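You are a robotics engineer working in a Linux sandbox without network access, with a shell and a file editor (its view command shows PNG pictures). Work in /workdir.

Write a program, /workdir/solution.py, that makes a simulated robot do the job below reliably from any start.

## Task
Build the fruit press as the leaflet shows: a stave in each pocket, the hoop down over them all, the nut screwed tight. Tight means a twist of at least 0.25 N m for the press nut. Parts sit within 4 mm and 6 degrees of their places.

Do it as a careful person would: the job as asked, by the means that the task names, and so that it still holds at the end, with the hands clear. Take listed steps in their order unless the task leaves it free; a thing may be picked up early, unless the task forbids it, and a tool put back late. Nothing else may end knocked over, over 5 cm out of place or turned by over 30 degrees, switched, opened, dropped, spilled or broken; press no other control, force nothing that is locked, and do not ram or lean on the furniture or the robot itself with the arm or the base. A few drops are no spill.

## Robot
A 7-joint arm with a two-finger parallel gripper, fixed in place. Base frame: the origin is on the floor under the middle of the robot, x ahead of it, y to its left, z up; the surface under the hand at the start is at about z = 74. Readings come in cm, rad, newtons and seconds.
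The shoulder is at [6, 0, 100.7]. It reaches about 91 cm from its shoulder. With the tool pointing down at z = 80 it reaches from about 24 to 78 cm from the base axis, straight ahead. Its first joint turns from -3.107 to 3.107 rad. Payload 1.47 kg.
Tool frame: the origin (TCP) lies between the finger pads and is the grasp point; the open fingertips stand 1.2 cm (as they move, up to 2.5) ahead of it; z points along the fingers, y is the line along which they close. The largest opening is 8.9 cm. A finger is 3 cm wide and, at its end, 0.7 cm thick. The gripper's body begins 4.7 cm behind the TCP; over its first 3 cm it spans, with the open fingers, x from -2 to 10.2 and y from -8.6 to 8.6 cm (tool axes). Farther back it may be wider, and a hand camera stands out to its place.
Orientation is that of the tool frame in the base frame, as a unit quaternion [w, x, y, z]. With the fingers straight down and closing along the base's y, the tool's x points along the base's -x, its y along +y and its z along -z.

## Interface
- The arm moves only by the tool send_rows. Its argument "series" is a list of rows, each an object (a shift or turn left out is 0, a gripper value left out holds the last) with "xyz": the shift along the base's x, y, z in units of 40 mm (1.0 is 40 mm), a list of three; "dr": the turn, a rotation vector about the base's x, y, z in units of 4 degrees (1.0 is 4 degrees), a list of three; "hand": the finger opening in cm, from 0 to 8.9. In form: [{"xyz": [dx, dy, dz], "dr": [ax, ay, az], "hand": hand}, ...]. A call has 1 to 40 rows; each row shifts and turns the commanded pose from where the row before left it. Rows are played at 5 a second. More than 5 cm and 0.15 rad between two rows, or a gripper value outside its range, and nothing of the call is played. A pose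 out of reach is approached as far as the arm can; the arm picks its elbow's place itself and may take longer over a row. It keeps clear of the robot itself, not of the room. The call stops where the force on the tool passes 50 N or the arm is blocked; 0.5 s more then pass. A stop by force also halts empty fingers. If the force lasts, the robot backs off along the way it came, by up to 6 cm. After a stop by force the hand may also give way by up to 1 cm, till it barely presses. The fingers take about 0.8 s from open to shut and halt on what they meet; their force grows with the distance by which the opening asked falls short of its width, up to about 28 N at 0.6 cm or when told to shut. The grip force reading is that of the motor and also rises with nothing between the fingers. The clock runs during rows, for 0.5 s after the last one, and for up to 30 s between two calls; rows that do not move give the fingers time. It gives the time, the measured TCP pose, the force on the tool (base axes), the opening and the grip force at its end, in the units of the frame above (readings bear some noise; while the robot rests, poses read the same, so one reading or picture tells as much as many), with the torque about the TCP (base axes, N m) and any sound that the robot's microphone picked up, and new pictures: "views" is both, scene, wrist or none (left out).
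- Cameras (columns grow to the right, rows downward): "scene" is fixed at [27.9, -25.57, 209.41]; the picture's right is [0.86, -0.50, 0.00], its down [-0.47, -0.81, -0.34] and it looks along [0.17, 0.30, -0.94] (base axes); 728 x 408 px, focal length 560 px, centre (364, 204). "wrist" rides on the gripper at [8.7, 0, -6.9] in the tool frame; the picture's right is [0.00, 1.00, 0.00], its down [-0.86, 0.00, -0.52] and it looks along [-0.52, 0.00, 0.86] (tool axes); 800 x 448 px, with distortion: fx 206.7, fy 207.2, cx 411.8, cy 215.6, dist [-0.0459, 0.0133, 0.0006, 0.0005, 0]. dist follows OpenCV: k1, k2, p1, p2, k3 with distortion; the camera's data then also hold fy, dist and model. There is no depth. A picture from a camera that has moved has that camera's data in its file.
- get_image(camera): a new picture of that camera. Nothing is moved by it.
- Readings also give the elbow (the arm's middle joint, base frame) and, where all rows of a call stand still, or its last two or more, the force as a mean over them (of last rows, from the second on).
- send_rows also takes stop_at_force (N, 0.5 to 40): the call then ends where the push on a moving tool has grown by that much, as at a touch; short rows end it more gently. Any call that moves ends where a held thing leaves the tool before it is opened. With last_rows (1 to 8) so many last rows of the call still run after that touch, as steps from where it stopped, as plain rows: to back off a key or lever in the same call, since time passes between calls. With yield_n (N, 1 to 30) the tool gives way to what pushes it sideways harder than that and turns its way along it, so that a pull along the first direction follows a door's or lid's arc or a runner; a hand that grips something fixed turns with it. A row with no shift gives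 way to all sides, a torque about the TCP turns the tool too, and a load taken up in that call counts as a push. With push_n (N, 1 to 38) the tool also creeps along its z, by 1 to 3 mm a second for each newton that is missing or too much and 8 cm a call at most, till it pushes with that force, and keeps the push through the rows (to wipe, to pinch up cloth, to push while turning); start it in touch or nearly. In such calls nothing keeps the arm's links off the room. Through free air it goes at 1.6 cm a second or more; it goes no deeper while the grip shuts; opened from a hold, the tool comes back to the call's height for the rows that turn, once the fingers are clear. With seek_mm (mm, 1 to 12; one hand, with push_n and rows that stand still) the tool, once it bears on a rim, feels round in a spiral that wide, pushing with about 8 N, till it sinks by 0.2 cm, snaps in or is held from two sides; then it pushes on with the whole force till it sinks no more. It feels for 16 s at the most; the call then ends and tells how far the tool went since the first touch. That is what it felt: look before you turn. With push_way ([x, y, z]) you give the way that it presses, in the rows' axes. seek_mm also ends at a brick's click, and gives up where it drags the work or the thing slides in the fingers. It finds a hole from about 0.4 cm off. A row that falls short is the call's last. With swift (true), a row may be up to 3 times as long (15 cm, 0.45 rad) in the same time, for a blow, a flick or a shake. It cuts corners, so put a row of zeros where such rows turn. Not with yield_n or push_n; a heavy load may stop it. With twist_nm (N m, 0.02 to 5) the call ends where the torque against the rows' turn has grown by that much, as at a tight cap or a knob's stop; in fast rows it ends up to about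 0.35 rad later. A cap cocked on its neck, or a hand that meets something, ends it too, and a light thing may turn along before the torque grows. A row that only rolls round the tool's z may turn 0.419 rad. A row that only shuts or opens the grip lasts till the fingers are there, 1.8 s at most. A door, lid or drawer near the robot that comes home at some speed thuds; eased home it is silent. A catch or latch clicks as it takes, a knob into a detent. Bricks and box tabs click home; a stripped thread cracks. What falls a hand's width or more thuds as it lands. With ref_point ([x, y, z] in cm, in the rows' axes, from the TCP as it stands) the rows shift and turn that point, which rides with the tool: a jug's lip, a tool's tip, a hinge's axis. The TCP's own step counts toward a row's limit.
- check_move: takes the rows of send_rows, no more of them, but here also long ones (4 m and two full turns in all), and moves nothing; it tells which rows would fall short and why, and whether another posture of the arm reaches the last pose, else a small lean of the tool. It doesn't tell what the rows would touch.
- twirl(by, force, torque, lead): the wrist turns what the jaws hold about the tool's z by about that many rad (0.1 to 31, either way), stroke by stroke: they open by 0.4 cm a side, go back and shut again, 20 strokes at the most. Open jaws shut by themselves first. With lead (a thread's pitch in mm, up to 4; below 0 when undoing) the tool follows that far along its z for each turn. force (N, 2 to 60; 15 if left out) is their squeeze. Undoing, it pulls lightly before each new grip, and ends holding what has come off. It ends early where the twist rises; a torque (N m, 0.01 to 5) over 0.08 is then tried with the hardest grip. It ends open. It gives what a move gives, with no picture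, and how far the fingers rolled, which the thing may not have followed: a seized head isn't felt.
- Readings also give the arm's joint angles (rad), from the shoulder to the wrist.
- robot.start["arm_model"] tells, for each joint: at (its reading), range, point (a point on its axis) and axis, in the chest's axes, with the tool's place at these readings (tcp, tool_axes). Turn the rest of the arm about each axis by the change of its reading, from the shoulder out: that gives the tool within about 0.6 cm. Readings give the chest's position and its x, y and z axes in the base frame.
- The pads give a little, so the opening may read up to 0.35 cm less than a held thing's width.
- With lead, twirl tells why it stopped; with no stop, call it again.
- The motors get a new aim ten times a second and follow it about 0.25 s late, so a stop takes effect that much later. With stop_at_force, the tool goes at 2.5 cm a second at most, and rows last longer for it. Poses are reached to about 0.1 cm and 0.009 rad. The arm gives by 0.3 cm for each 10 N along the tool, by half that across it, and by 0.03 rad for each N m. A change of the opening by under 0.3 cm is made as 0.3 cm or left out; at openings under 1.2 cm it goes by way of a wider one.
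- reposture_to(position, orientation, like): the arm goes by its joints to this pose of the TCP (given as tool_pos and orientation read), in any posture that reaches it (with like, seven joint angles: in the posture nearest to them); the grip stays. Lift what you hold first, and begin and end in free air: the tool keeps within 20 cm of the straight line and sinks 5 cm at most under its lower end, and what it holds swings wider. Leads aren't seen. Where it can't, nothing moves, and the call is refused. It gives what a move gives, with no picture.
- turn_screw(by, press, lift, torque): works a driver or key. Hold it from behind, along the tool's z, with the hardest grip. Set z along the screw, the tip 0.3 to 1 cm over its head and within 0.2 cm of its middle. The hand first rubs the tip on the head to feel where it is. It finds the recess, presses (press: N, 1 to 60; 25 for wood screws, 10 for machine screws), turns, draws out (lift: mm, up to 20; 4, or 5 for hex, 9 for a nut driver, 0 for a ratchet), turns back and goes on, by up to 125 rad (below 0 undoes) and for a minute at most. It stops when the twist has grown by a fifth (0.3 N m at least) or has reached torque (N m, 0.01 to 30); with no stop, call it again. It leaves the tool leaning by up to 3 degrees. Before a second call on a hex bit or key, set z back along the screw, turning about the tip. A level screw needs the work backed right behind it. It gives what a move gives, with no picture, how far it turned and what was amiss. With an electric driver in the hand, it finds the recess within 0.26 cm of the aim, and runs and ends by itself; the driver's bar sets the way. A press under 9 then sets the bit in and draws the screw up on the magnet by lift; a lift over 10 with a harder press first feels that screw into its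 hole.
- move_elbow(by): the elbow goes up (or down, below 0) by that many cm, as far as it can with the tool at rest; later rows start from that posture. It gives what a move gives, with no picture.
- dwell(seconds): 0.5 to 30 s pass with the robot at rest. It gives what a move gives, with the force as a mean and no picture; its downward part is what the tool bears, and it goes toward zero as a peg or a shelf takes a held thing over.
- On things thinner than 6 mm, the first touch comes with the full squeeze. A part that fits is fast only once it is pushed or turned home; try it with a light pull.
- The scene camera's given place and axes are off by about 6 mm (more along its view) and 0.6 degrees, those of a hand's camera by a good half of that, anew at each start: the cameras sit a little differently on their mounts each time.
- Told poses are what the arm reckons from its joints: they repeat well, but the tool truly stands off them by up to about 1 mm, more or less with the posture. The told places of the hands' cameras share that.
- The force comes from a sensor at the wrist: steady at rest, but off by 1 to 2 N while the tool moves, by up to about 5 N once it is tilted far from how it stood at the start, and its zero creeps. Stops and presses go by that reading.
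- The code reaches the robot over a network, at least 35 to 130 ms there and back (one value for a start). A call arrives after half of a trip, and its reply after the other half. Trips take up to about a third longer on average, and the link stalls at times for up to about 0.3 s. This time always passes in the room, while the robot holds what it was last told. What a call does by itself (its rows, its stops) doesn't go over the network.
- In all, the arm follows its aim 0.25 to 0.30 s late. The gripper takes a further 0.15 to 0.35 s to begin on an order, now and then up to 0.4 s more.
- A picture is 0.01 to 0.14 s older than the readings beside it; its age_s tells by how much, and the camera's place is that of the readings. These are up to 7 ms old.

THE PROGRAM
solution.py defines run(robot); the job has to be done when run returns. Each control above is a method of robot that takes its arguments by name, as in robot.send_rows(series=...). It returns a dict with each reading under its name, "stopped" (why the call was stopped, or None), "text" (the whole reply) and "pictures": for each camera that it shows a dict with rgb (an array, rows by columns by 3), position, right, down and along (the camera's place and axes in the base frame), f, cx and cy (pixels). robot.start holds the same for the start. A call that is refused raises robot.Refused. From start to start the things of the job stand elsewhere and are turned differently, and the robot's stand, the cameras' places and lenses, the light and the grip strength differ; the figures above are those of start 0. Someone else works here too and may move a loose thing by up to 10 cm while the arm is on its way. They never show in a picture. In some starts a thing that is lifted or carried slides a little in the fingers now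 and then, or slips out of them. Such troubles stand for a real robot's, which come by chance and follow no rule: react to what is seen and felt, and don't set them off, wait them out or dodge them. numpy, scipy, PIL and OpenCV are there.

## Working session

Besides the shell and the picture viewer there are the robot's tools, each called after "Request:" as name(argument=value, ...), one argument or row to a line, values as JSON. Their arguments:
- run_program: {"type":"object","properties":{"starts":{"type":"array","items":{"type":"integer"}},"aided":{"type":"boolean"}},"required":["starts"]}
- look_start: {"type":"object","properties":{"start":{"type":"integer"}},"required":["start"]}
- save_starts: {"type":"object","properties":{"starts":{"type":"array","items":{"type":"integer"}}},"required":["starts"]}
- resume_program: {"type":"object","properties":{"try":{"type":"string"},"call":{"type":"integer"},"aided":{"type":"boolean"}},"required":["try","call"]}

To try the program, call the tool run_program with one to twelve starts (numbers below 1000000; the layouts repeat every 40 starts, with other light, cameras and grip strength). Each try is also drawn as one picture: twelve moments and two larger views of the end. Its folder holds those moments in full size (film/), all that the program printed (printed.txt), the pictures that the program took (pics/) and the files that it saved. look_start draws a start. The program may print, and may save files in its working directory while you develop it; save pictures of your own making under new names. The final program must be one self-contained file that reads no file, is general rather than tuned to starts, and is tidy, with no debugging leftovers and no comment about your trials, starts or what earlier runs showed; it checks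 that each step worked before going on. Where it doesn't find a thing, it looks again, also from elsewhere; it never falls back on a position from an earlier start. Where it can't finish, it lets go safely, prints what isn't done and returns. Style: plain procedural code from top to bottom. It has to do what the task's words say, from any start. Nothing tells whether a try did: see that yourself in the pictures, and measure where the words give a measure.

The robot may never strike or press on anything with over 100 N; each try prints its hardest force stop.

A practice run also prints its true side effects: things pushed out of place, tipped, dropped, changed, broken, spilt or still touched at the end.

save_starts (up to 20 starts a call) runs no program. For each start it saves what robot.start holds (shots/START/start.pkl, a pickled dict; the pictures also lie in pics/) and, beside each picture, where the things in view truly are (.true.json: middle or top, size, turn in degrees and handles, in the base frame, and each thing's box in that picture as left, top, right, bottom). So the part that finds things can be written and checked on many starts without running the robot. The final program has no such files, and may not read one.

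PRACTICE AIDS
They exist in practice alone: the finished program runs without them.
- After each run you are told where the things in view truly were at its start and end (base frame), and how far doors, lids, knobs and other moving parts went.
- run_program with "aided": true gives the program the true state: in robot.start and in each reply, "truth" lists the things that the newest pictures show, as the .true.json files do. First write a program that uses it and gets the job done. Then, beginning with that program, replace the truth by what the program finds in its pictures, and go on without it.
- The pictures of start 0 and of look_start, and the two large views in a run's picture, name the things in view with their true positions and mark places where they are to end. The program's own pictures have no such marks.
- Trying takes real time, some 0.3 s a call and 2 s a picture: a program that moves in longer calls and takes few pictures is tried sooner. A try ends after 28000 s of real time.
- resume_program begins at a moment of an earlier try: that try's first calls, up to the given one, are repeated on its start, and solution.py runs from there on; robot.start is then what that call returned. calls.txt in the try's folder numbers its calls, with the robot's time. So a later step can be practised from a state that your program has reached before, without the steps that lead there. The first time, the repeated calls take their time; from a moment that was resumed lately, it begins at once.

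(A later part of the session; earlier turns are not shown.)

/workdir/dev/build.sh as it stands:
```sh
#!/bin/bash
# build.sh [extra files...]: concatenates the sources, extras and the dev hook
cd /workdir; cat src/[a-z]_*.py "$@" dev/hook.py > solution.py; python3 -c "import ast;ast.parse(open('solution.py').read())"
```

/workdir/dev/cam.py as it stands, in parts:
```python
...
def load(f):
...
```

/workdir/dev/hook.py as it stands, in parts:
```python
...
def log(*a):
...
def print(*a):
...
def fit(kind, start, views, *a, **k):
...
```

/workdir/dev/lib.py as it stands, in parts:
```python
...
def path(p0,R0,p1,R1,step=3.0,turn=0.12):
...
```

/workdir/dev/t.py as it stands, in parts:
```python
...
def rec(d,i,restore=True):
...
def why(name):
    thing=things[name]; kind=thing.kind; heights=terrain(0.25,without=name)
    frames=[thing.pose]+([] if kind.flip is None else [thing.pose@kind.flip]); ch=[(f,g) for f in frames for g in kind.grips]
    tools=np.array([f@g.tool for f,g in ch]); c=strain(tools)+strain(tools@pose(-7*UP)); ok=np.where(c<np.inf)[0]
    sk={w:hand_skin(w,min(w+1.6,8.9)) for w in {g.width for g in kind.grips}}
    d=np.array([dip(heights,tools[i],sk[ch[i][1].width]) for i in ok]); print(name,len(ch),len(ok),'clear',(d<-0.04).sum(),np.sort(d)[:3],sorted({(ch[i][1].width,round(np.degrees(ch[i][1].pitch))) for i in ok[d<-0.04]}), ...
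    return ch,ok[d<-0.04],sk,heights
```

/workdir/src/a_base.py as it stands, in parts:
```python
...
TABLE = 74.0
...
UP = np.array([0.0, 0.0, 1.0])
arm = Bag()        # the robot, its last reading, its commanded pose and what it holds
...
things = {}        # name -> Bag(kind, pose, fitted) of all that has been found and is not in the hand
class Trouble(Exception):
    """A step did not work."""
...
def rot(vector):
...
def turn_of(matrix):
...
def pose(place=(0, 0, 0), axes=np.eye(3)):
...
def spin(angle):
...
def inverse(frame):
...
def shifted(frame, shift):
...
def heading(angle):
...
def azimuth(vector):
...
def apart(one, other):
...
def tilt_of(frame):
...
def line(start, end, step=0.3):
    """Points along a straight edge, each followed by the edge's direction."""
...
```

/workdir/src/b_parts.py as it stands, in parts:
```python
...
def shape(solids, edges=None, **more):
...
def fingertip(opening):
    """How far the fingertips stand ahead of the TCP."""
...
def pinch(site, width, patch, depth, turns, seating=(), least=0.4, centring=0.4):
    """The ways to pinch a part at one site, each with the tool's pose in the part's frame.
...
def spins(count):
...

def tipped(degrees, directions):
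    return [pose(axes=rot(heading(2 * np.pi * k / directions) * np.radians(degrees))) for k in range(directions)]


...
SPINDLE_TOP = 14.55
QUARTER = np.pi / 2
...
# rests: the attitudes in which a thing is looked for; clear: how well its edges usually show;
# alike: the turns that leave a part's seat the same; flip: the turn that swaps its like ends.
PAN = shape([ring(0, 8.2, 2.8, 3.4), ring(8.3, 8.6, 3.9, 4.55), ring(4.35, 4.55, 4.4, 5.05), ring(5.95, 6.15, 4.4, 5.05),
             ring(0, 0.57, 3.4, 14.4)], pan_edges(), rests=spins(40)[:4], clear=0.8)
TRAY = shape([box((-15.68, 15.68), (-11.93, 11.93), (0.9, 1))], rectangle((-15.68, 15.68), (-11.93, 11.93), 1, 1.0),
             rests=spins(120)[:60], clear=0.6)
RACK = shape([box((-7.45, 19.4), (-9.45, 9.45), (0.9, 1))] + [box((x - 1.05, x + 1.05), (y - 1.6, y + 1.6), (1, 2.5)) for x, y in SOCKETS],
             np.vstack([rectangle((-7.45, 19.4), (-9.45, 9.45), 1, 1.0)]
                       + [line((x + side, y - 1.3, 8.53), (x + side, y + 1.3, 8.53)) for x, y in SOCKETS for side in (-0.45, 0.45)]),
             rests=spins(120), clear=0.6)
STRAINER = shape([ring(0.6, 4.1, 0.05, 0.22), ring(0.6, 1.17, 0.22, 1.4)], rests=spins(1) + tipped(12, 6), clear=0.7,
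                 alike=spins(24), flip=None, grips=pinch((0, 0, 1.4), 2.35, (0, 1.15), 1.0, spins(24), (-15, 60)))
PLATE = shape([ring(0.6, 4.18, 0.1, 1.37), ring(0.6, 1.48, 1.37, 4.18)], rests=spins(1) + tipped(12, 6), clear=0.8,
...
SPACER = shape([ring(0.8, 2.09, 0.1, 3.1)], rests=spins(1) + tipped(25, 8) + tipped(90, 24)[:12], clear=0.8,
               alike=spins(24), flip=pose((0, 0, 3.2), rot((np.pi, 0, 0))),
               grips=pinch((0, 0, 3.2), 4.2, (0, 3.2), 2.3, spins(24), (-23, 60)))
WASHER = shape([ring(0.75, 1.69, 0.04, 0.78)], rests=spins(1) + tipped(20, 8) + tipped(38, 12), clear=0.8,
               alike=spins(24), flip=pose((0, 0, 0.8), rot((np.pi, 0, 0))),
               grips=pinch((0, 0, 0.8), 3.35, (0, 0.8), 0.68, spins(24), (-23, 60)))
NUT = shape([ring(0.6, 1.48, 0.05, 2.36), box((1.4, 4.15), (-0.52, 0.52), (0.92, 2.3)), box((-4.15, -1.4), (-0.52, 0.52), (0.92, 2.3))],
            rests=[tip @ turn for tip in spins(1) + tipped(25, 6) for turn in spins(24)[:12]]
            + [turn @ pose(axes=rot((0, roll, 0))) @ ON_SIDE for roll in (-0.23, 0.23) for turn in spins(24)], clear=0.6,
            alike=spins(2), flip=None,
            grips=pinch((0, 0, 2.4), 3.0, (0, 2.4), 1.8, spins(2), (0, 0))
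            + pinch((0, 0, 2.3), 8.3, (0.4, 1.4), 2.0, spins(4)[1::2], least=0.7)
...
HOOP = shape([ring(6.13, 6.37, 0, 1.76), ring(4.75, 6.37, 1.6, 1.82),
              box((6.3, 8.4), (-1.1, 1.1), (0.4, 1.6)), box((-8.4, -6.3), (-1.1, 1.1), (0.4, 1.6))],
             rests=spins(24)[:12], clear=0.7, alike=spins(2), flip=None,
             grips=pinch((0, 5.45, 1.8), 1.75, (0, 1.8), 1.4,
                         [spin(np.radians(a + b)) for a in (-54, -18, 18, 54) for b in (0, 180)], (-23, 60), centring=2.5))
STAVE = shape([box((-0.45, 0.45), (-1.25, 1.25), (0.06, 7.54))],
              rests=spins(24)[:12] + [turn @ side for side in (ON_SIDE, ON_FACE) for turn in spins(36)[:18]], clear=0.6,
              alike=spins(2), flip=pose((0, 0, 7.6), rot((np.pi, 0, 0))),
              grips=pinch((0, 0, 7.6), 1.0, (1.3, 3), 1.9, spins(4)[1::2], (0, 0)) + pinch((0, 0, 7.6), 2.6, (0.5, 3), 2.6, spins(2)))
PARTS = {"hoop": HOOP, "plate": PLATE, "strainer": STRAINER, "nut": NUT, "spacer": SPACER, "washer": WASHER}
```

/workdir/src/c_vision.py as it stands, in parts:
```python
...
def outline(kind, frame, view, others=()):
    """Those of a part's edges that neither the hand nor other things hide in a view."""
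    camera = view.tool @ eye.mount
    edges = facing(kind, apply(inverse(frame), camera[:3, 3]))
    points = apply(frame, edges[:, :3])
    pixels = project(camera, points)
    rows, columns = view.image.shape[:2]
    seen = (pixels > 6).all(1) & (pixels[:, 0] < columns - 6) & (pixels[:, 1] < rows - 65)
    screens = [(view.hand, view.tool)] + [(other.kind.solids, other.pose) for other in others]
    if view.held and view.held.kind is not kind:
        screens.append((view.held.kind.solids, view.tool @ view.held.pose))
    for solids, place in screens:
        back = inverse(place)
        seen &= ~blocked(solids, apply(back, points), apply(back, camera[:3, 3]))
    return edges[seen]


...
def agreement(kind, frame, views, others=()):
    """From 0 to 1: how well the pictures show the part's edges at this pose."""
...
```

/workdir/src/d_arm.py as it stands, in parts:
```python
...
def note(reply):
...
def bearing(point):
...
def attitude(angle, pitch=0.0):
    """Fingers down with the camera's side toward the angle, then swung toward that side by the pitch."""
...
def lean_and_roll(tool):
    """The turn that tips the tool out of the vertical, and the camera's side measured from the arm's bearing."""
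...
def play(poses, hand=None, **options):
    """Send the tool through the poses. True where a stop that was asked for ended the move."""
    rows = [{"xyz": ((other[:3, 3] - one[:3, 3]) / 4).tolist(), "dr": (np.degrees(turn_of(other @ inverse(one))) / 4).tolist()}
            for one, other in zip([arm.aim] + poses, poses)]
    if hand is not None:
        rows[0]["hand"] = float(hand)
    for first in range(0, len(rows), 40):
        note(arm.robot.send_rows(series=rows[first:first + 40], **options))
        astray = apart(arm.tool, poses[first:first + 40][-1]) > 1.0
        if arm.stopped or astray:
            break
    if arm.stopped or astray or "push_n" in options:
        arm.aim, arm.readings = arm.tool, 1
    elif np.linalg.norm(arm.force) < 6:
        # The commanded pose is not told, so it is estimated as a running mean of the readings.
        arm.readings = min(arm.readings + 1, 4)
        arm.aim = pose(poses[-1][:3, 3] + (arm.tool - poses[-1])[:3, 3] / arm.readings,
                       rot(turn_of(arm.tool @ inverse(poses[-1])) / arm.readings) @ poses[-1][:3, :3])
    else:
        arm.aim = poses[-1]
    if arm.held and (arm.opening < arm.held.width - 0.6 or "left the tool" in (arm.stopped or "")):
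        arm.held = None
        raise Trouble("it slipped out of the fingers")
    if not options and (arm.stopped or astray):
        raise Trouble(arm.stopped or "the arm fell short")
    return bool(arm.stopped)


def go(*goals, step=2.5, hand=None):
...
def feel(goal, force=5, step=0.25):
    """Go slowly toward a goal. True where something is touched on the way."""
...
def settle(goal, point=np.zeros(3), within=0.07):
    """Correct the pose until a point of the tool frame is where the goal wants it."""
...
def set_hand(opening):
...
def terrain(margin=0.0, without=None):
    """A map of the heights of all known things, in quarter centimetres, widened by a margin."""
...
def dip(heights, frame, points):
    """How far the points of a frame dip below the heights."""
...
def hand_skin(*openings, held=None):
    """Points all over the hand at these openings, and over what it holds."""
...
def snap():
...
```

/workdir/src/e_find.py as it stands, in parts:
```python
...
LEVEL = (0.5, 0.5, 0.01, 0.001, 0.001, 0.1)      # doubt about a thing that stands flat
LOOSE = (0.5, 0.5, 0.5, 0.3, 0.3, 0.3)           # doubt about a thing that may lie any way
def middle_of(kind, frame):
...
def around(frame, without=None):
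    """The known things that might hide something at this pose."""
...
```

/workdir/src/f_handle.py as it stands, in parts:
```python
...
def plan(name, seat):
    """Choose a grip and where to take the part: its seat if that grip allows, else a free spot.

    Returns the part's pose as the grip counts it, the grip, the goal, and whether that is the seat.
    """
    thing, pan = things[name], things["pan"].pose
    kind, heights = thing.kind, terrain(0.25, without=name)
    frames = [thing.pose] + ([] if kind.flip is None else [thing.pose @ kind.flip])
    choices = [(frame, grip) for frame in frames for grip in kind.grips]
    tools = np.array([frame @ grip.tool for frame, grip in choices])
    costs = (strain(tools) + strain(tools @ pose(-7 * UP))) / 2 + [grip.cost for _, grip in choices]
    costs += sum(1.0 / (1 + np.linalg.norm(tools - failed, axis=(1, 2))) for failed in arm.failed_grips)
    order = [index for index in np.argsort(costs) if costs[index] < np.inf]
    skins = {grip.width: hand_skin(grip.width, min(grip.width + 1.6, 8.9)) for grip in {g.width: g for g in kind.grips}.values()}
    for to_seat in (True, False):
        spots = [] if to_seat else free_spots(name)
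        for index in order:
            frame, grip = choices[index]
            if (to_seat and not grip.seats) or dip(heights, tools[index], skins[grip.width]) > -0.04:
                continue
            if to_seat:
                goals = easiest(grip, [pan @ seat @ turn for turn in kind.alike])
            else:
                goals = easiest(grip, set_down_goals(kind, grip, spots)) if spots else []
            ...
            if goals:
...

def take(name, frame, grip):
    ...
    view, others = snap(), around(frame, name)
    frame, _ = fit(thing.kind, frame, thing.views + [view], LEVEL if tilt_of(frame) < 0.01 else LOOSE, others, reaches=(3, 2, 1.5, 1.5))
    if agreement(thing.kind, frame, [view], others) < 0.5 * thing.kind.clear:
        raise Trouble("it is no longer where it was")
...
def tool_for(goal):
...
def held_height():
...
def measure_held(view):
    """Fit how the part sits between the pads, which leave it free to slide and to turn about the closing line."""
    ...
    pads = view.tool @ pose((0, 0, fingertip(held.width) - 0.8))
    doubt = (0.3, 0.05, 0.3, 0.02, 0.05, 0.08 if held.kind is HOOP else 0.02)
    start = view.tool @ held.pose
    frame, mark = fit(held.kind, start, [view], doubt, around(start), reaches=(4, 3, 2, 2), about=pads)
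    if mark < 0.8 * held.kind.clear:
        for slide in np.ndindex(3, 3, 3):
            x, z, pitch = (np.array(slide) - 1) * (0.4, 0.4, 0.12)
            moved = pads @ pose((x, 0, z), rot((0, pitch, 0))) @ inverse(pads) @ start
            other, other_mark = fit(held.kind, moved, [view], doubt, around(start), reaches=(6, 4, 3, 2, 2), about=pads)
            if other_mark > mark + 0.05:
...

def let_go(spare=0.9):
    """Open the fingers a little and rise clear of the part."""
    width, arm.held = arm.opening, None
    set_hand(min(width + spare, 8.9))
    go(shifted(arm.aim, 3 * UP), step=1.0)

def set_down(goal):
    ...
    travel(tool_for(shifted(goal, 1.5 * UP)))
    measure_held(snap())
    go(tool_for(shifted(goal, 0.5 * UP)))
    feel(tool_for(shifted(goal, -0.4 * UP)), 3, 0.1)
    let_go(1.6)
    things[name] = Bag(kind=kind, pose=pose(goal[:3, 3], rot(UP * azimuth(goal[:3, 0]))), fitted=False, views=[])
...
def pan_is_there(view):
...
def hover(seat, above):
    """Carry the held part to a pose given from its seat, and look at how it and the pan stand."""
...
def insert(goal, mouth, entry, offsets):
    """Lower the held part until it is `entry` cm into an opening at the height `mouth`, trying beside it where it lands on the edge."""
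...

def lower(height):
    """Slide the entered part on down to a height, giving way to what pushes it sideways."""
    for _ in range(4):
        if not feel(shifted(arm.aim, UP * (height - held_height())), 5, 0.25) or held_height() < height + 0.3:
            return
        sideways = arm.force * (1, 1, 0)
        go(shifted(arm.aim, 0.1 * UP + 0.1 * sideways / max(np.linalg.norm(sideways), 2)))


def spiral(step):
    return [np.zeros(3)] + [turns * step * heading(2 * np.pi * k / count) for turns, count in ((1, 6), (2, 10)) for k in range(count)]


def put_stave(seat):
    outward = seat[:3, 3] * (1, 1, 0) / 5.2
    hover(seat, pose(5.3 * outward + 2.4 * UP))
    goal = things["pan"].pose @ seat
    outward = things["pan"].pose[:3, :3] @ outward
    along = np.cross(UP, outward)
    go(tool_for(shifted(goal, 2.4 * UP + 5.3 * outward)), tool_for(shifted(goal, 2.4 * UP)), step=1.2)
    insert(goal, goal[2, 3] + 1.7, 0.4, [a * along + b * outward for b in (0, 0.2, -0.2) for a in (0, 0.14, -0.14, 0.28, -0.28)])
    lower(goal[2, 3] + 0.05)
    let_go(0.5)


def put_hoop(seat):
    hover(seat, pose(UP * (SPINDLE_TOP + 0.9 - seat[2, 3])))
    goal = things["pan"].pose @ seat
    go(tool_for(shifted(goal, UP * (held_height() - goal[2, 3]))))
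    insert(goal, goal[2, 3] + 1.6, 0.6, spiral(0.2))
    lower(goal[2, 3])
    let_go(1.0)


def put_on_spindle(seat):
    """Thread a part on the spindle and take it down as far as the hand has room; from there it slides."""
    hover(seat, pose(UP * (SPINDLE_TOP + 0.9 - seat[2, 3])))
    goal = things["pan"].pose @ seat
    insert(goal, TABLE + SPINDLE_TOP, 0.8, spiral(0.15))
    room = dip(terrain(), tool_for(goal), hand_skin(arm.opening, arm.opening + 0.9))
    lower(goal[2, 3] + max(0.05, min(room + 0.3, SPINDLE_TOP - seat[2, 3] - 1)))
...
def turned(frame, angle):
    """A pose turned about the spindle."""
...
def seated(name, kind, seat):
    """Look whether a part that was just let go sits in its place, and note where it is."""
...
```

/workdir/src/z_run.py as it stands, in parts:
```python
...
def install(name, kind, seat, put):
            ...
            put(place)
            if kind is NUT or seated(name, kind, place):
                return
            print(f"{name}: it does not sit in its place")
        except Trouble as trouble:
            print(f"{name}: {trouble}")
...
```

```bash
cd /workdir; cat > /tmp/a.py <<'E'
exec(open('dev/t.py').read())
import os
near=np.vstack([line((-.35,1.3,z),(.35,1.3,z),0.1) for z in (0.2,7.6)]+[line((x,1.3,0.3),(x,1.3,5),0.5) for x in (-.465,.465)])
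K=Bag(solids=STAVE.solids,middle=STAVE.middle,edges=near)
for d in ('015_start2','015_start9','015_start14'):
  for i in range(200):
    if not os.path.exists(f'runs/{d}/v{i:03d}.pkl'): break
    r=pickle.load(open(f'runs/{d}/v{i:03d}.pkl','rb'))
    if not (r['held'] and 'stave' in r['held'][0]): continue
    v=rec('runs/'+d,i); start=v.tool@v.held.pose; v.held=None
    T=min((t for t in v.truth if 'stave' in t['name']),key=lambda t:np.linalg.norm(t['centre']-middle_of(STAVE,start)))
    e=(T['centre']-middle_of(STAVE,start))@v.tool[:3,:3]
    R=v.tool[:3,:3]; s=pose(middle_of(STAVE,start)+3.8*R[:,2],np.c_[np.cross(R[:,0],-R[:,2]),R[:,0],-R[:,2]])
    pads=v.tool@pose((0,0,1.7))
    f,m=fit(K,s,[v],(0.2,0.03,0.15,0.01,0.02,0.003),reaches=(5,4,3,2),about=pads)
    print(d[4:],i,e.round(2),T['tilt'],((f-s)[:3,3]@R).round(2),np.degrees(turn_of(f@inverse(s))@R).round(1),round(m,2))
E
python3 /tmp/a.py
```

```text
start2 22 [-0.03  0.02  0.04] 0 [-0.02  0.01  0.02] [-0.1  0.   0. ] 0.72
start2 25 [-0.03  0.02 -0.01] 0 [-0.01  0.03 -0.02] [-0.2  0.2  0. ] 0.78
start2 28 [-0.08 -0.01  0.02] 0 [-0.06  0.04  0.  ] [-0.3 -0.1  0. ] 0.75
start2 31 [ 0.01 -0.01 -0.02] 0 [-0.03 -0.03  0.04] [ 0.2 -0.2 -0. ] 0.78
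start2 34 [ 0.37 -0.05  0.01] 0 [ 0.35 -0.02 -0.02] [ 0.1  1.4 -0. ] 0.78
start2 37 [ 0.37 -0.   -0.06] 1 [ 0.43 -0.02 -0.01] [ 0.1  1.5 -0. ] 0.81
start9 22 [-0.05  0.   -0.03] 0 [-0.04  0.03  0.01] [-0.2 -0.3  0. ] 0.71
start9 25 [-0.04  0.07 -0.  ] 0 [-0.09  0.01 -0.01] [-0.  -0.5  0. ] 0.7
start9 30 [ 0.02 -0.01  0.22] 2 [ 0.2  -0.03  0.02] [ 0.2  0.8 -0. ] 0.64
start9 33 [0.07 0.01 0.05] 0 [ 0.02 -0.03  0.02] [ 0.3 -0.2  0. ] 0.69
start9 38 [-0.09 -0.02  0.44] 3 [ 0.27 -0.04  0.02] [ 0.3  1.2 -0. ] 0.63
start9 41 [-0.09  0.01 -0.01] 0 [-0.01 -0.   -0.05] [0. 0. 0.] 0.74
start9 44 [-0.18  0.   -0.01] 0 [-0.07 -0.01 -0.08] [ 0.1  0.4 -0. ] 0.73
start9 47 [-0.11 -0.06  0.07] 0 [-0.15  0.01  0.01] [-0.  -0.8  0. ] 0.68
start9 50 [-0.2   0.05  0.05] 0 [-0.19  0.   -0.02] [-0.  -0.5  0. ] 0.76
start9 53 [-0.04  0.05  0.03] 0 [-0.05  0.05  0.  ] [-0.3 -0.2  0. ] 0.65
start9 56 [-0.11 -0.01  0.05] 0 [-0.05 -0.01 -0.05] [0.1 0.  0. ] 0.76
start9 59 [-0.14 -0.05 -0.05] 1 [-0.04 -0.02 -0.12] [ 0.1  0.7 -0. ] 0.75
start14 29 [ 0.01 -0.07  0.04] 0 [-0.04  0.01  0.  ] [ 0.  -0.2  0. ] 0.79
start14 32 [ 0.04 -0.05 -0.03] 0 [ 0.01  0.01 -0.03] [0.  0.1 0. ] 0.78
start14 35 [-0.03 -0.09  0.01] 1 [-0.02 -0.03 -0.07] [ 0.2  0.3 -0. ] 0.76
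start14 40 [-0.    0.02 -0.04] 1 [-0.02  0.05 -0.07] [-0.3  0.1  0. ] 0.76
start14 43 [-0.   -0.04 -0.  ] 0 [-0.06  0.03 -0.04] [-0.2  0.   0. ] 0.72
start14 46 [ 0.01 -0.01  0.04] 0 [-0.05  0.02 -0.01] [-0.2  0.1  0. ] 0.75
start14 49 [-0.04 -0.01  0.07] 0 [-0.08  0.02 -0.03] [-0.1 -0.   0. ] 0.7
start14 54 [0.04 0.06 0.22] 2 [0.24 0.07 0.01] [-0.4  1.1  0. ] 0.66
start14 59 [-0.01  0.01  1.22] 0 [-0.1   0.    0.01] [ 0.  -0.2  0. ] 0.4
```

```bash
cd /workdir; cp -r src /tmp/src_015; python3 - <<'E'
import re
def sub(f,a,b,n=1):
    s=open(f).read(); assert s.count(a)>=1,(f,a); 
    if n==1: assert s.count(a)==1,(f,a,s.count(a))
    open(f,'w').write(s.replace(a,b))
B='src/b_parts.py'
sub(B,"# alike: the turns that leave a part's seat the same; flip: the turn that swaps its like ends.","# alike: the turns that leave a part's seat the same; twins: further frames in which it may be gripped.")
sub(B,"flip=None","twins=[]",0)
sub(B,"flip=pose((0, 0, 3.2), rot((np.pi, 0, 0)))","twins=[upside_down(3.2)]")
sub(B,"flip=pose((0, 0, 0.8), rot((np.pi, 0, 0)))","twins=[upside_down(0.8)]")
sub(B,"""flip=pose((0, 0, 7.6), rot((np.pi, 0, 0))),
              grips=pinch((0, 0, 7.6), 1.0, (1.3, 3), 1.9, spins(4)[1::2], (0, 0)) + pinch((0, 0, 7.6), 2.6, (0.5, 3), 2.6, spins(2)))
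""","""twins=[spin(np.pi), upside_down(7.6), spin(np.pi) @ upside_down(7.6)],
              grips=pinch((0, 0, 7.6), 1.0, (1.3, 3), 1.9, [spin(-QUARTER)], (0, 0)) + pinch((0, 0, 7.6), 2.6, (0.5, 3), 2.6, spins(1)))
# Of a stave in the hand, the camera sees only one narrow side, with rounded corners.
HELD_STAVE = shape(STAVE.solids, np.vstack([line((-0.35, 1.3, z), (0.35, 1.3, z), 0.1) for z in (0.2, 7.6)]
                                           + [line((x, 1.3, 0.3), (x, 1.3, 5), 0.5) for x in (-0.465, 0.465)]), clear=0.7)
""")
sub(B,"def tipped(","""def upside_down(height):
    return pose((0, 0, height), rot((np.pi, 0, 0)))


def tipped(""")
sub('src/c_vision.py',"view.held.kind is not kind","view.held.kind.solids is not kind.solids")
D='src/d_arm.py'
sub(D,"arm.aim, arm.readings = arm.tool, 1","arm.aim, arm.readings = arm.tool, 0")
F='src/f_handle.py'
sub(F,"frames = [thing.pose] + ([] if kind.flip is None else [thing.pose @ kind.flip])","frames = [thing.pose] + [thing.pose @ twin for twin in kind.twins]")
sub(F,"""    frame, _ = fit(thing.kind, frame, thing.views + [view], LEVEL if tilt_of(frame) < 0.01 else LOOSE, others, reaches=(3, 2, 1.5, 1.5))
""","""    if abs(frame[2, 2]) > 0.9999:
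        frame, _ = fit(thing.kind, frame, [view], (*LEVEL[:5], 0.004), others, reaches=(5, 4, 3, 2, 1.5))
    else:
        frame, _ = fit(thing.kind, frame, thing.views + [view], LOOSE, others, reaches=(3, 2, 1.5, 1.5))
""")
sub(F,"""    doubt = (0.3, 0.05, 0.3, 0.02, 0.05, 0.08 if held.kind is HOOP else 0.02)
    start = view.tool @ held.pose
    frame, mark = fit(held.kind, start, [view], doubt, around(start), reaches=(4, 3, 2, 2), about=pads)
    if mark < 0.8 * held.kind.clear:
""","""    kind, doubt = held.kind, (0.3, 0.05, 0.3, 0.02, 0.05, 0.08 if held.kind is HOOP else 0.02)
    if kind is STAVE:
        kind, doubt = HELD_STAVE, (0.2, 0.03, 0.15, 0.01, 0.02, 0.003)
    start = view.tool @ held.pose
    frame, mark = fit(kind, start, [view], doubt, around(start), reaches=(5, 4, 3, 2), about=pads)
    if mark < 0.8 * kind.clear:
""")
sub(F,"other, other_mark = fit(held.kind, moved","other, other_mark = fit(kind, moved")
sub(F,"    measure_held(snap())\n    go(tool_for(shifted(goal, 0.5 * UP)))\n","    go(tool_for(shifted(goal, 0.7 * UP)))\n")
s=open(F).read()
i=s.index("def lower(height):")
s=s[:i]+'''def lower(height):
    """Slide the entered part on down to a height, as far as it goes without force."""
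    for _ in range(2):
        if not feel(shifted(arm.aim, UP * (height - held_height())), 5, 0.25) or held_height() < height + 0.3:
            return


def spiral(step):
    return [np.zeros(3)] + [turns * step * heading(2 * np.pi * k / count) for turns, count in ((1, 6), (2, 10)) for k in range(count)]


def touch_stave(name, seat):
    """Press lightly on a stave's top with the shut fingers, and note whether it stands in its pocket."""
    goal, shut = things["pan"].pose @ seat, fingertip(0)
    top = pose(goal[:3, 3] + UP * (7.6 + shut), arm.aim[:3, :3])
    go(shifted(top, 1.9 * UP), hand=0)
    play([arm.aim])
    touched = feel(shifted(top, -0.5 * UP), 4, 0.25)
    if touched and arm.tool[2, 3] > top[2, 3] + 0.3:
        feel(shifted(top, -0.5 * UP), 10, 0.15)
    proud = arm.tool[2, 3] - top[2, 3]
    go(shifted(top, 2.5 * UP))
    if not touched:
        raise Trouble("it is not in its pocket")
    things[name] = Bag(kind=STAVE, pose=shifted(goal, UP * proud * (proud > 0.3)), fitted=proud <= 0.3, views=[])
    if proud > 0.3:
        raise Trouble("it stands proud of its pocket")


def put_stave(seat):
    name, outward = arm.held.name, seat[:3, 3] * (1, 1, 0) / 5.2
    hover(seat, pose(5.3 * outward + 2.4 * UP))
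    goal = things["pan"].pose @ seat
    outward = things["pan"].pose[:3, :3] @ outward
    along = np.cross(UP, outward)
    go(tool_for(shifted(goal, 2.4 * UP + 5.3 * outward)), tool_for(shifted(goal, 2.4 * UP)), step=1.2)
    insert(goal, goal[2, 3] + 1.7, 0.4, [a * along + b * outward for b in (0, 0.2, -0.2) for a in (0, 0.14, -0.14, 0.28, -0.28)])
    lower(goal[2, 3] + 0.05)
    let_go(0.6, 3.8)
    touch_stave(name, seat)


def see_seated(name, kind, seat):
    """Look whether a part that was just let go sits in its place, and note where it is."""
    goal = things["pan"].pose @ seat
    view, others = snap(), around(goal)
    doubt = (0.08, 0.08, 0.5, 0.02, 0.02, 0.1)
    fits = [fit(kind, shifted(goal, UP * lift), [view], doubt, others) for lift in np.arange(0, SPINDLE_TOP - seat[2, 3], 0.6)]
    frame, mark = max(fits, key=lambda entry: entry[1] + 0.05 * (apart(entry[0], goal) < 0.35))
    if mark < 0.5 * kind.clear:
        raise Trouble("it is not on the press")
    good = apart(frame, goal) < 0.35
    things[name] = Bag(kind=kind, pose=goal if good else frame, fitted=good, views=[])
    if not good:
        raise Trouble("it has not slid down")


def put_hoop(seat):
    hover(seat, pose(UP * (SPINDLE_TOP + 0.9 - seat[2, 3])))
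    goal = things["pan"].pose @ seat
    go(tool_for(shifted(goal, UP * (held_height() - goal[2, 3]))))
    insert(goal, goal[2, 3] + 1.6, 0.6, spiral(0.2))
    lower(goal[2, 3])
    let_go(1.0, 5)
    see_seated("hoop", HOOP, seat)


def thread_on(seat, entry):
    """Lower the held part over the spindle's tip."""
    for _ in range(3):
        hover(seat, pose(UP * (SPINDLE_TOP + 0.9 - seat[2, 3])))
        insert(things["pan"].pose @ seat, TABLE + SPINDLE_TOP, entry, spiral(0.15))
        if pan_is_there(snap()):
            return
        go(shifted(arm.aim, 2 * UP))
    raise Trouble("the pan does not stay in its place")


def put_on_spindle(seat):
    """Take a part down the spindle as far as the hand has room; from there it slides."""
    name, kind = arm.held.name, arm.held.kind
    thread_on(seat, 0.8)
    goal = things["pan"].pose @ seat
    room = dip(terrain(), tool_for(goal), hand_skin(arm.opening, arm.opening + 0.9))
    lower(goal[2, 3] + max(0.05, min(room + 0.3, SPINDLE_TOP - seat[2, 3] - 1)))
    let_go(0.9, 5)
    see_seated(name, kind, seat)


# ---------------------------------------------------------------- screwing the nut down

LAST_ROLL = -1.7        # the wrist's roll at the end of a stroke
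TIGHT = 0.4             # N m: the twist asked for, with a margin


def nut_tool(roll, tips):
    """The tool over the spindle with its fingertips at a height."""
    centre = things["pan"].pose[:3, 3]
    return pose((*centre[:2], tips + fingertip(3.0)), attitude(bearing(centre) + roll))


def stroke():
    """Turn the nut clockwise as far as the wrist goes, pressing lightly. True where the twist has begun to rise."""
    sweep = LAST_ROLL - lean_and_roll(arm.aim)[1]
    turns = np.linspace(0, sweep, int(abs(sweep) / 0.2) + 2)[1:]
    return play([arm.aim @ spin(-turn) for turn in turns], push_n=5, twist_nm=0.2)


def regrip():
    """Let go of the nut, look how its wings stand, turn the wrist back and grip it across them again."""
    arm.held = None
    set_hand(4.3)
    go(nut_tool(lean_and_roll(arm.aim)[1], TABLE + SPINDLE_TOP + 2.8))
    view, top = snap(), things["pan"].pose @ pose((0, 0, SPINDLE_TOP - 1))
    guesses = [shifted(top @ turn, UP * lift) for turn in spins(36)[:18] for lift in (-0.4, 0.2)]
    guess = max(guesses, key=lambda frame: agreement(NUT, frame, [view]))
    nut, mark = fit(NUT, guess, [view], (0.05, 0.05, 0.5, 0.01, 0.01, 0.2))
    if mark < 0.5 * NUT.clear:
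        raise Trouble("it is not on the spindle")
    roll = LAST_ROLL + 0.8 + (azimuth(nut[:3, 0]) - bearing(nut[:3, 3]) - LAST_ROLL - 0.8) % np.pi
    tool = nut_tool(roll, TABLE + SPINDLE_TOP - 0.8)
    go(shifted(tool, 3.6 * UP))
    if feel(tool, 6, 0.4) and apart(arm.tool, tool) > 0.5:
        return False
    settle(tool)
    set_hand(0)
    if abs(arm.opening - 3.0) < 0.4:
        arm.held = Bag(name="nut", kind=NUT, pose=inverse(arm.tool) @ pose(nut[:3, 3], rot(UP * azimuth(tool[:3, 0]))), width=arm.opening)
    return arm.held is not None


def tighten():
    """Turn on in small steps until the wrist feels the nut's twist. False where it does not come."""
    for _ in range(14):
        play([arm.aim @ spin(0.035)] * 3)
        if arm.torque[2] > TIGHT:
            return True
    return False


def put_nut(seat):
    thread_on(seat, 0.3)
    for count in range(30):
        if arm.held and stroke() and tighten():
            let_go(1.3, 5)
            things["nut"] = Bag(kind=NUT, pose=things["pan"].pose @ seat, fitted=True, views=[])
            return
        if count == 2 and arm.held and not feel(shifted(arm.aim, 0.9 * UP), 3, 0.1):
            raise Trouble("the thread has not caught")
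        regrip()
    raise Trouble("it does not screw down")
'''
s=s.replace('''def let_go(spare=0.9):
    """Open the fingers a little and rise clear of the part."""''','''def let_go(spare, rise):
    """Open the fingers a little and rise clear of the part."""''').replace("go(shifted(arm.aim, 3 * UP), step=1.0)","go(shifted(arm.aim, rise * UP), step=1.0)").replace("let_go(1.6)","let_go(1.6, 3)")
open(F,'w').write(s)
Z='src/z_run.py'
sub(Z,"""            if kind is NUT or seated(name, kind, place):
                return
            print(f"{name}: it does not sit in its place")
""","""            return
""")
sub('dev/t.py',"frames=[thing.pose]+([] if kind.flip is None else [thing.pose@kind.flip])","frames=[thing.pose]+[thing.pose@t for t in kind.twins]")
E
cat > dev/run_nut.py <<'E'
def run(robot):
    r=pickle.loads(STATE); start=robot.start
    arm.robot, arm.held, arm.readings = robot, None, 0
    arm.shoulder=r['shoulder']; vars(eye).update(r['eye']); note(start); arm.aim=arm.tool; arm.failed_grips=[]
    KN={'pan':PAN,'rack':RACK,'tray':TRAY,**PARTS}
    for n,p in r['things'].items(): things[n]=Bag(kind=STAVE if n.startswith('stave') else KN[n],pose=p,fitted=True,views=[])
    for count in range(14):
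        ok=regrip()
        if stroke(): break
    for k in range(40):
        play([arm.aim @ spin(0.035)] * 3)
        log("ROLL",round(np.degrees(lean_and_roll(arm.tool)[1]),1),arm.torque)
        if k%8==7: snap()
        if arm.torque[2]>1.6 or lean_and_roll(arm.tool)[1]<-2.7: break
    snap()
    let_go(1.3,5)
E
cat > dev/state.py <<'E'
# state.py run index -> dev/_state.py with the pickled state of that picture
import sys,pickle
r=pickle.load(open(f'/workdir/runs/{sys.argv[1]}/v{int(sys.argv[2]):03d}.pkl','rb')); r.pop('rgb'); r.pop('truth')
print(r['call'],list(r['things']),r['held'] and r['held'][0])
open('/workdir/dev/_state.py','w').write("\nSTATE=%r\n"%pickle.dumps(r))
E
grep "pic " runs/015_start9/log.txt | tail -4; sed -n '510,516p' runs/015_start9/calls.txt | cut -c1-100
```

```text
[559 1215s] pic 96
[561 1218s] pic 97
[563 1225s] pic 98
[565 1228s] pic 99
510 1024.6 s send_rows
511 1028.2 s send_rows
512 1030.0 s send_rows
513 1037.9 s send_rows
514 1040.1 s send_rows
515 1041.2 s send_rows
516 1042.4 s send_rows
```

```bash
cd /workdir; python3 - <<'E'
def sub(f,a,b):
    s=open(f).read(); assert s.count(a)==1,(f,a,s.count(a)); open(f,'w').write(s.replace(a,b))
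F='src/f_handle.py'
sub(F,'''    turns = np.linspace(0, sweep, int(abs(sweep) / 0.2) + 2)[1:]
    return play([arm.aim @ spin(-turn) for turn in turns], push_n=5, twist_nm=0.2)
''','''    return play([turned(angle) for angle in np.linspace(0, sweep, int(abs(sweep) / 0.14) + 2)[1:]], push_n=5, twist_nm=0.2)
''')
sub(F,'''def stroke():''','''def turned(angle):
    """The commanded pose turned about the upright axis of the held nut."""
    axis = pose((arm.aim @ arm.held.pose)[:3, 3])
    return axis @ spin(angle) @ inverse(axis) @ arm.aim


def stroke():''')
sub(F,"play([arm.aim @ spin(0.035)] * 3)","play([turned(-0.035)] * 3)")
sub('dev/run_nut.py',"arm.aim @ spin(0.035)","turned(-0.035)")
E
grep -B3 "^\[456" runs/015_start9/log.txt | cut -c1-100; grep -E "^\[4[45][0-9] .* pic" runs/015_start9/log.txt
```

```text
[454 881s]     fit PAN 1 [  55.2    29.76   74.02 -132.7     0.05] -> [  55.18   29.76   74.02 -133.
[454 881s]     fit NUT 1 [ 55.17  29.74  89.47 116.82   0.15] -> [ 55.13  29.87  89.6  116.58   1.37
[455 883s]   send_rows 5  [55.24, 29.6, 91.96] F [-0.1, -0.3, -1.3] T [0.04, -0.02, 0.01] w 3.0 J [-
[456 885s]   send_rows 9 {'stop_at_force': 4} [55.2, 29.78, 91.07] F [-0.1, 1.1, -1.5] T [0.01, -0.0
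[441 858s] pic 77
[444 864s] pic 78
[454 881s] pic 79
```

```bash
cd /workdir; python3 dev/state.py 015_start9 79; dev/build.sh dev/_state.py dev/run_nut.py
```

```text
454 ['pan', 'rack', 'tray', 'strainer', 'plate', 'stave 2', 'stave 1', 'stave 0', 'stave 9', 'stave 5', 'stave 4', 'stave 3', 'stave 8', 'stave 7', 'stave 6', 'hoop', 'spacer', 'washer'] nut
```

Request:
resume_program(
  try="015_start9",
  call=511,
  aided=true,
)

```text
start 9: the program ran to its end; ended at 1188 s after 96 calls; force stops 0; side effects: none; picture: runs/016_start9/film.png
truly, at the start (base frame, cm): press pan middle [54.6, 30.3, 81.3], turned -133.0 degrees; stave middle [21.9, 49.5, 78.8], turned 35.0 degrees; stave middle [25.6, 52.1, 78.8], turned 35.0 degrees; stave middle [29.3, 54.7, 78.8], turned 35.0 degrees; stave middle [25.6, 44.3, 78.8], turned 35.0 degrees; stave middle [29.3, 46.9, 78.8], turned 35.0 degrees; stave middle [33.0, 49.5, 78.8], turned 35.0 degrees; stave middle [29.3, 39.0, 78.8], turned 35.0 degrees; stave middle [33.0, 41.6, 78.8], turned 35.0 degrees; stave middle [36.7, 44.2, 78.8], turned 35.0 degrees; stave middle [36.7, 52.0, 78.8], turned 35.0 degrees; basket hoop middle [81.2, 18.1, 75.9], turned -46.0 degrees; strainer disc middle [68.9, 12.5, 75.7], turned -46.0 degrees; pressing plate middle [77.4, 3.8, 77.1], turned -46.0 degrees; spacer block middle [58.2, 11.4, 76.2], turned 67.0 degrees; thrust washer middle [87.7, 6.5, 75.4], turned 137.0 degrees
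truly, at the end (base frame, cm): press pan middle [54.8, 30.5, 81.3], turned -154.0 degrees; stave middle [50.0, 30.7, 81.2], turned -10.0 degrees; stave middle [51.5, 33.5, 81.2], turned -47.0 degrees; stave middle [54.4, 34.9, 81.2], turned -83.0 degrees; stave middle [55.8, 24.6, 81.2], turned -82.0 degrees; stave middle [52.6, 25.1, 81.2], turned -119.0 degrees; stave middle [58.7, 26.0, 81.2], turned -46.0 degrees; basket hoop middle [55.2, 29.8, 84.3], turned 26.0 degrees; pressing plate middle [55.1, 29.7, 80.9], turned -35.0 degrees; spacer block middle [55.1, 29.8, 84.6], turned 169.0 degrees; thrust washer middle [55.1, 29.8, 86.6], turned 144.0 degrees; press nut middle [55.1, 29.7, 88.2], turned 58.0 degrees; press parts board middle [76.1, 10.3, 74.5], turned -46.0 degrees; stave board middle [34.2, 50.3, 75.3], turned -54.0 degrees; press leaflet middle [78.2, 55.4, 87.3], turned -43.0 degrees
sim 1188.2 calls 96 pics 11 real 1289
```

```bash
cd /workdir; grep -E "push_n|ROLL|fit NUT" runs/016_start9/log.txt | sed -E 's/ +/ /g; s/ J \[[^]]*\]//' | cut -c1-170 | head -48; python3 - <<'E'
import pickle
for i in range(11):
    r=pickle.load(open(f'/workdir/runs/016_start9/v{i:03d}.pkl','rb'))
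    print(i,r['call'],[(t['name'][6:],t['centre'],t['yaw']) for t in r['truth'] if t['name'] in('press pan','press nut')])
E
```

```text
[3 1031s] fit NUT 1 [ 55.21 29.77 87.17 -62.7 0.05] -> [ 55.19 29.8 87.33 -62.48 0.64] 0.71
[10 1051s] send_rows 23 {'push_n': 5, 'twist_nm': 0.2} [55.17, 29.79, 90.06] F [-4.7, -3.7, 5.3] T [-0.02, 0.03, 0.04] w 3.0 
[13 1054s] fit NUT 1 [ 55.21 29.77 87.17 -72.7 0.05] -> [ 55.12 29.77 87.22 -69.83 0.57] 0.64
[20 1074s] send_rows 22 {'push_n': 5, 'twist_nm': 0.2} [55.15, 29.81, 90.01] F [-1.9, -1.4, 5.0] T [-0.14, 0.13, 0.05] w 3.0 
[23 1077s] fit NUT 1 [ 55.21 29.77 87.17 -62.7 0.05] -> [ 55.2 29.8 87.2 -62.02 0.69] 0.64
[30 1097s] send_rows 23 {'push_n': 5, 'twist_nm': 0.2} [55.16, 29.82, 90.1] F [-4.6, -3.3, 5.8] T [0.06, -0.13, 0.04] w 3.0 
[33 1100s] fit NUT 1 [ 55.21 29.77 87.17 -72.7 0.05] -> [ 55.14 29.79 87.02 -69.87 0.56] 0.64
[40 1120s] send_rows 22 {'push_n': 5, 'twist_nm': 0.2} [55.2, 29.77, 90.07] F [-1.2, -0.7, 4.0] T [-0.07, 0.07, 0.14] w 3.0 
[43 1124s] fit NUT 1 [ 55.21 29.77 87.17 -62.7 0.05] -> [ 55.17 29.81 86.99 -61.79 0.68] 0.63
[48 1138s] send_rows 23 {'push_n': 5, 'twist_nm': 0.2} [55.18, 29.73, 90.15] F [-0.2, -1.3, 0.6] T [-0.01, 0.03, -0.2] w 3.0 stopped in row 3: the torque grew by the amou
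[49 1139s] ROLL 74.4 [ 0.01 -0.22 0.18]
[50 1140s] ROLL 72.1 [ 0.04 -0.13 0.22]
[51 1141s] ROLL 70.2 [ 0.02 -0.22 0.16]
[52 1142s] ROLL 68.2 [-0.08 0.01 0.15]
[53 1144s] ROLL 66.1 [ 0. -0.14 0.15]
[54 1145s] ROLL 64.0 [ 0.08 -0.26 0.01]
[55 1146s] ROLL 61.9 [ 0.05 -0.16 0.01]
[56 1147s] ROLL 59.7 [-0.07 -0.1 0.06]
[58 1148s] ROLL 58.1 [-0.03 -0.03 0.28]
[59 1149s] ROLL 56.3 [-0.1 0.07 0.34]
[60 1151s] ROLL 54.3 [-0.01 -0.34 0.44]
[61 1152s] ROLL 52.4 [-0.01 -0.12 0.47]
[62 1153s] ROLL 50.5 [0.01 0.03 0.37]
[63 1154s] ROLL 48.3 [ 0. -0.07 0.39]
[64 1155s] ROLL 46.3 [ 0.02 -0.02 0.36]
[65 1156s] ROLL 44.3 [ 0.02 -0.03 0.34]
[67 1158s] ROLL 42.4 [-0.03 -0.14 0.31]
[68 1159s] ROLL 40.2 [ 0.13 -0.18 0.36]
[69 1160s] ROLL 38.4 [-0.21 -0.16 0.4 ]
[70 1161s] ROLL 36.8 [ 0.05 -0.17 0.65]
[71 1162s] ROLL 34.6 [ 0.15 -0.02 0.77]
[72 1163s] ROLL 32.9 [-0.03 -0.13 0.78]
[73 1164s] ROLL 31.1 [0.01 0.02 0.62]
[74 1166s] ROLL 29.2 [-0.02 0.01 0.71]
[76 1167s] ROLL 27.1 [0.44 0.09 1.09]
[77 1168s] ROLL 25.5 [-0.61 -0.18 0.97]
[78 1169s] ROLL 23.8 [ 0.28 -0.04 1.24]
[79 1170s] ROLL 21.5 [-0.06 -0.03 1.24]
[80 1172s] ROLL 19.4 [ 0.51 -0.02 1.14]
[81 1173s] ROLL 17.4 [ 0.52 -0.03 1.2 ]
[82 1174s] ROLL 15.5 [-0.47 -0.04 1.1 ]
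[83 1175s] ROLL 13.3 [ 0.44 -0.12 1.24]
[85 1176s] ROLL 11.3 [-0.27 -0.05 1.24]
[86 1178s] ROLL 9.6 [-0.07 -0.05 1.09]
[87 1179s] ROLL 7.2 [ 0.66 -0.06 1.17]
[88 1180s] ROLL 5.6 [ 0.6 -0.15 1.1 ]
[89 1181s] ROLL 3.2 [-0.41 0.05 1.1 ]
[90 1182s] ROLL 1.4 [ 0.59 -0.15 1.05]
0 3 [('pan', [54.6, 30.3, 81.3], -133.0)]
1 13 [('pan', [54.6, 30.3, 81.3], -133.0)]
2 23 [('pan', [54.6, 30.3, 81.3], -133.0)]
3 33 [('pan', [54.6, 30.3, 81.3], -133.0)]
4 43 [('pan', [54.6, 30.3, 81.3], -133.0)]
5 57 [('pan', [54.6, 30.3, 81.3], -133.0)]
6 66 [('pan', [54.6, 30.3, 81.3], -133.0)]
7 75 [('pan', [54.6, 30.3, 81.3], -133.0)]
8 84 [('pan', [54.7, 30.4, 81.3], -140.0)]
9 93 [('pan', [54.8, 30.5, 81.3], -154.0)]
10 94 [('pan', [54.8, 30.5, 81.3], -154.0)]
```

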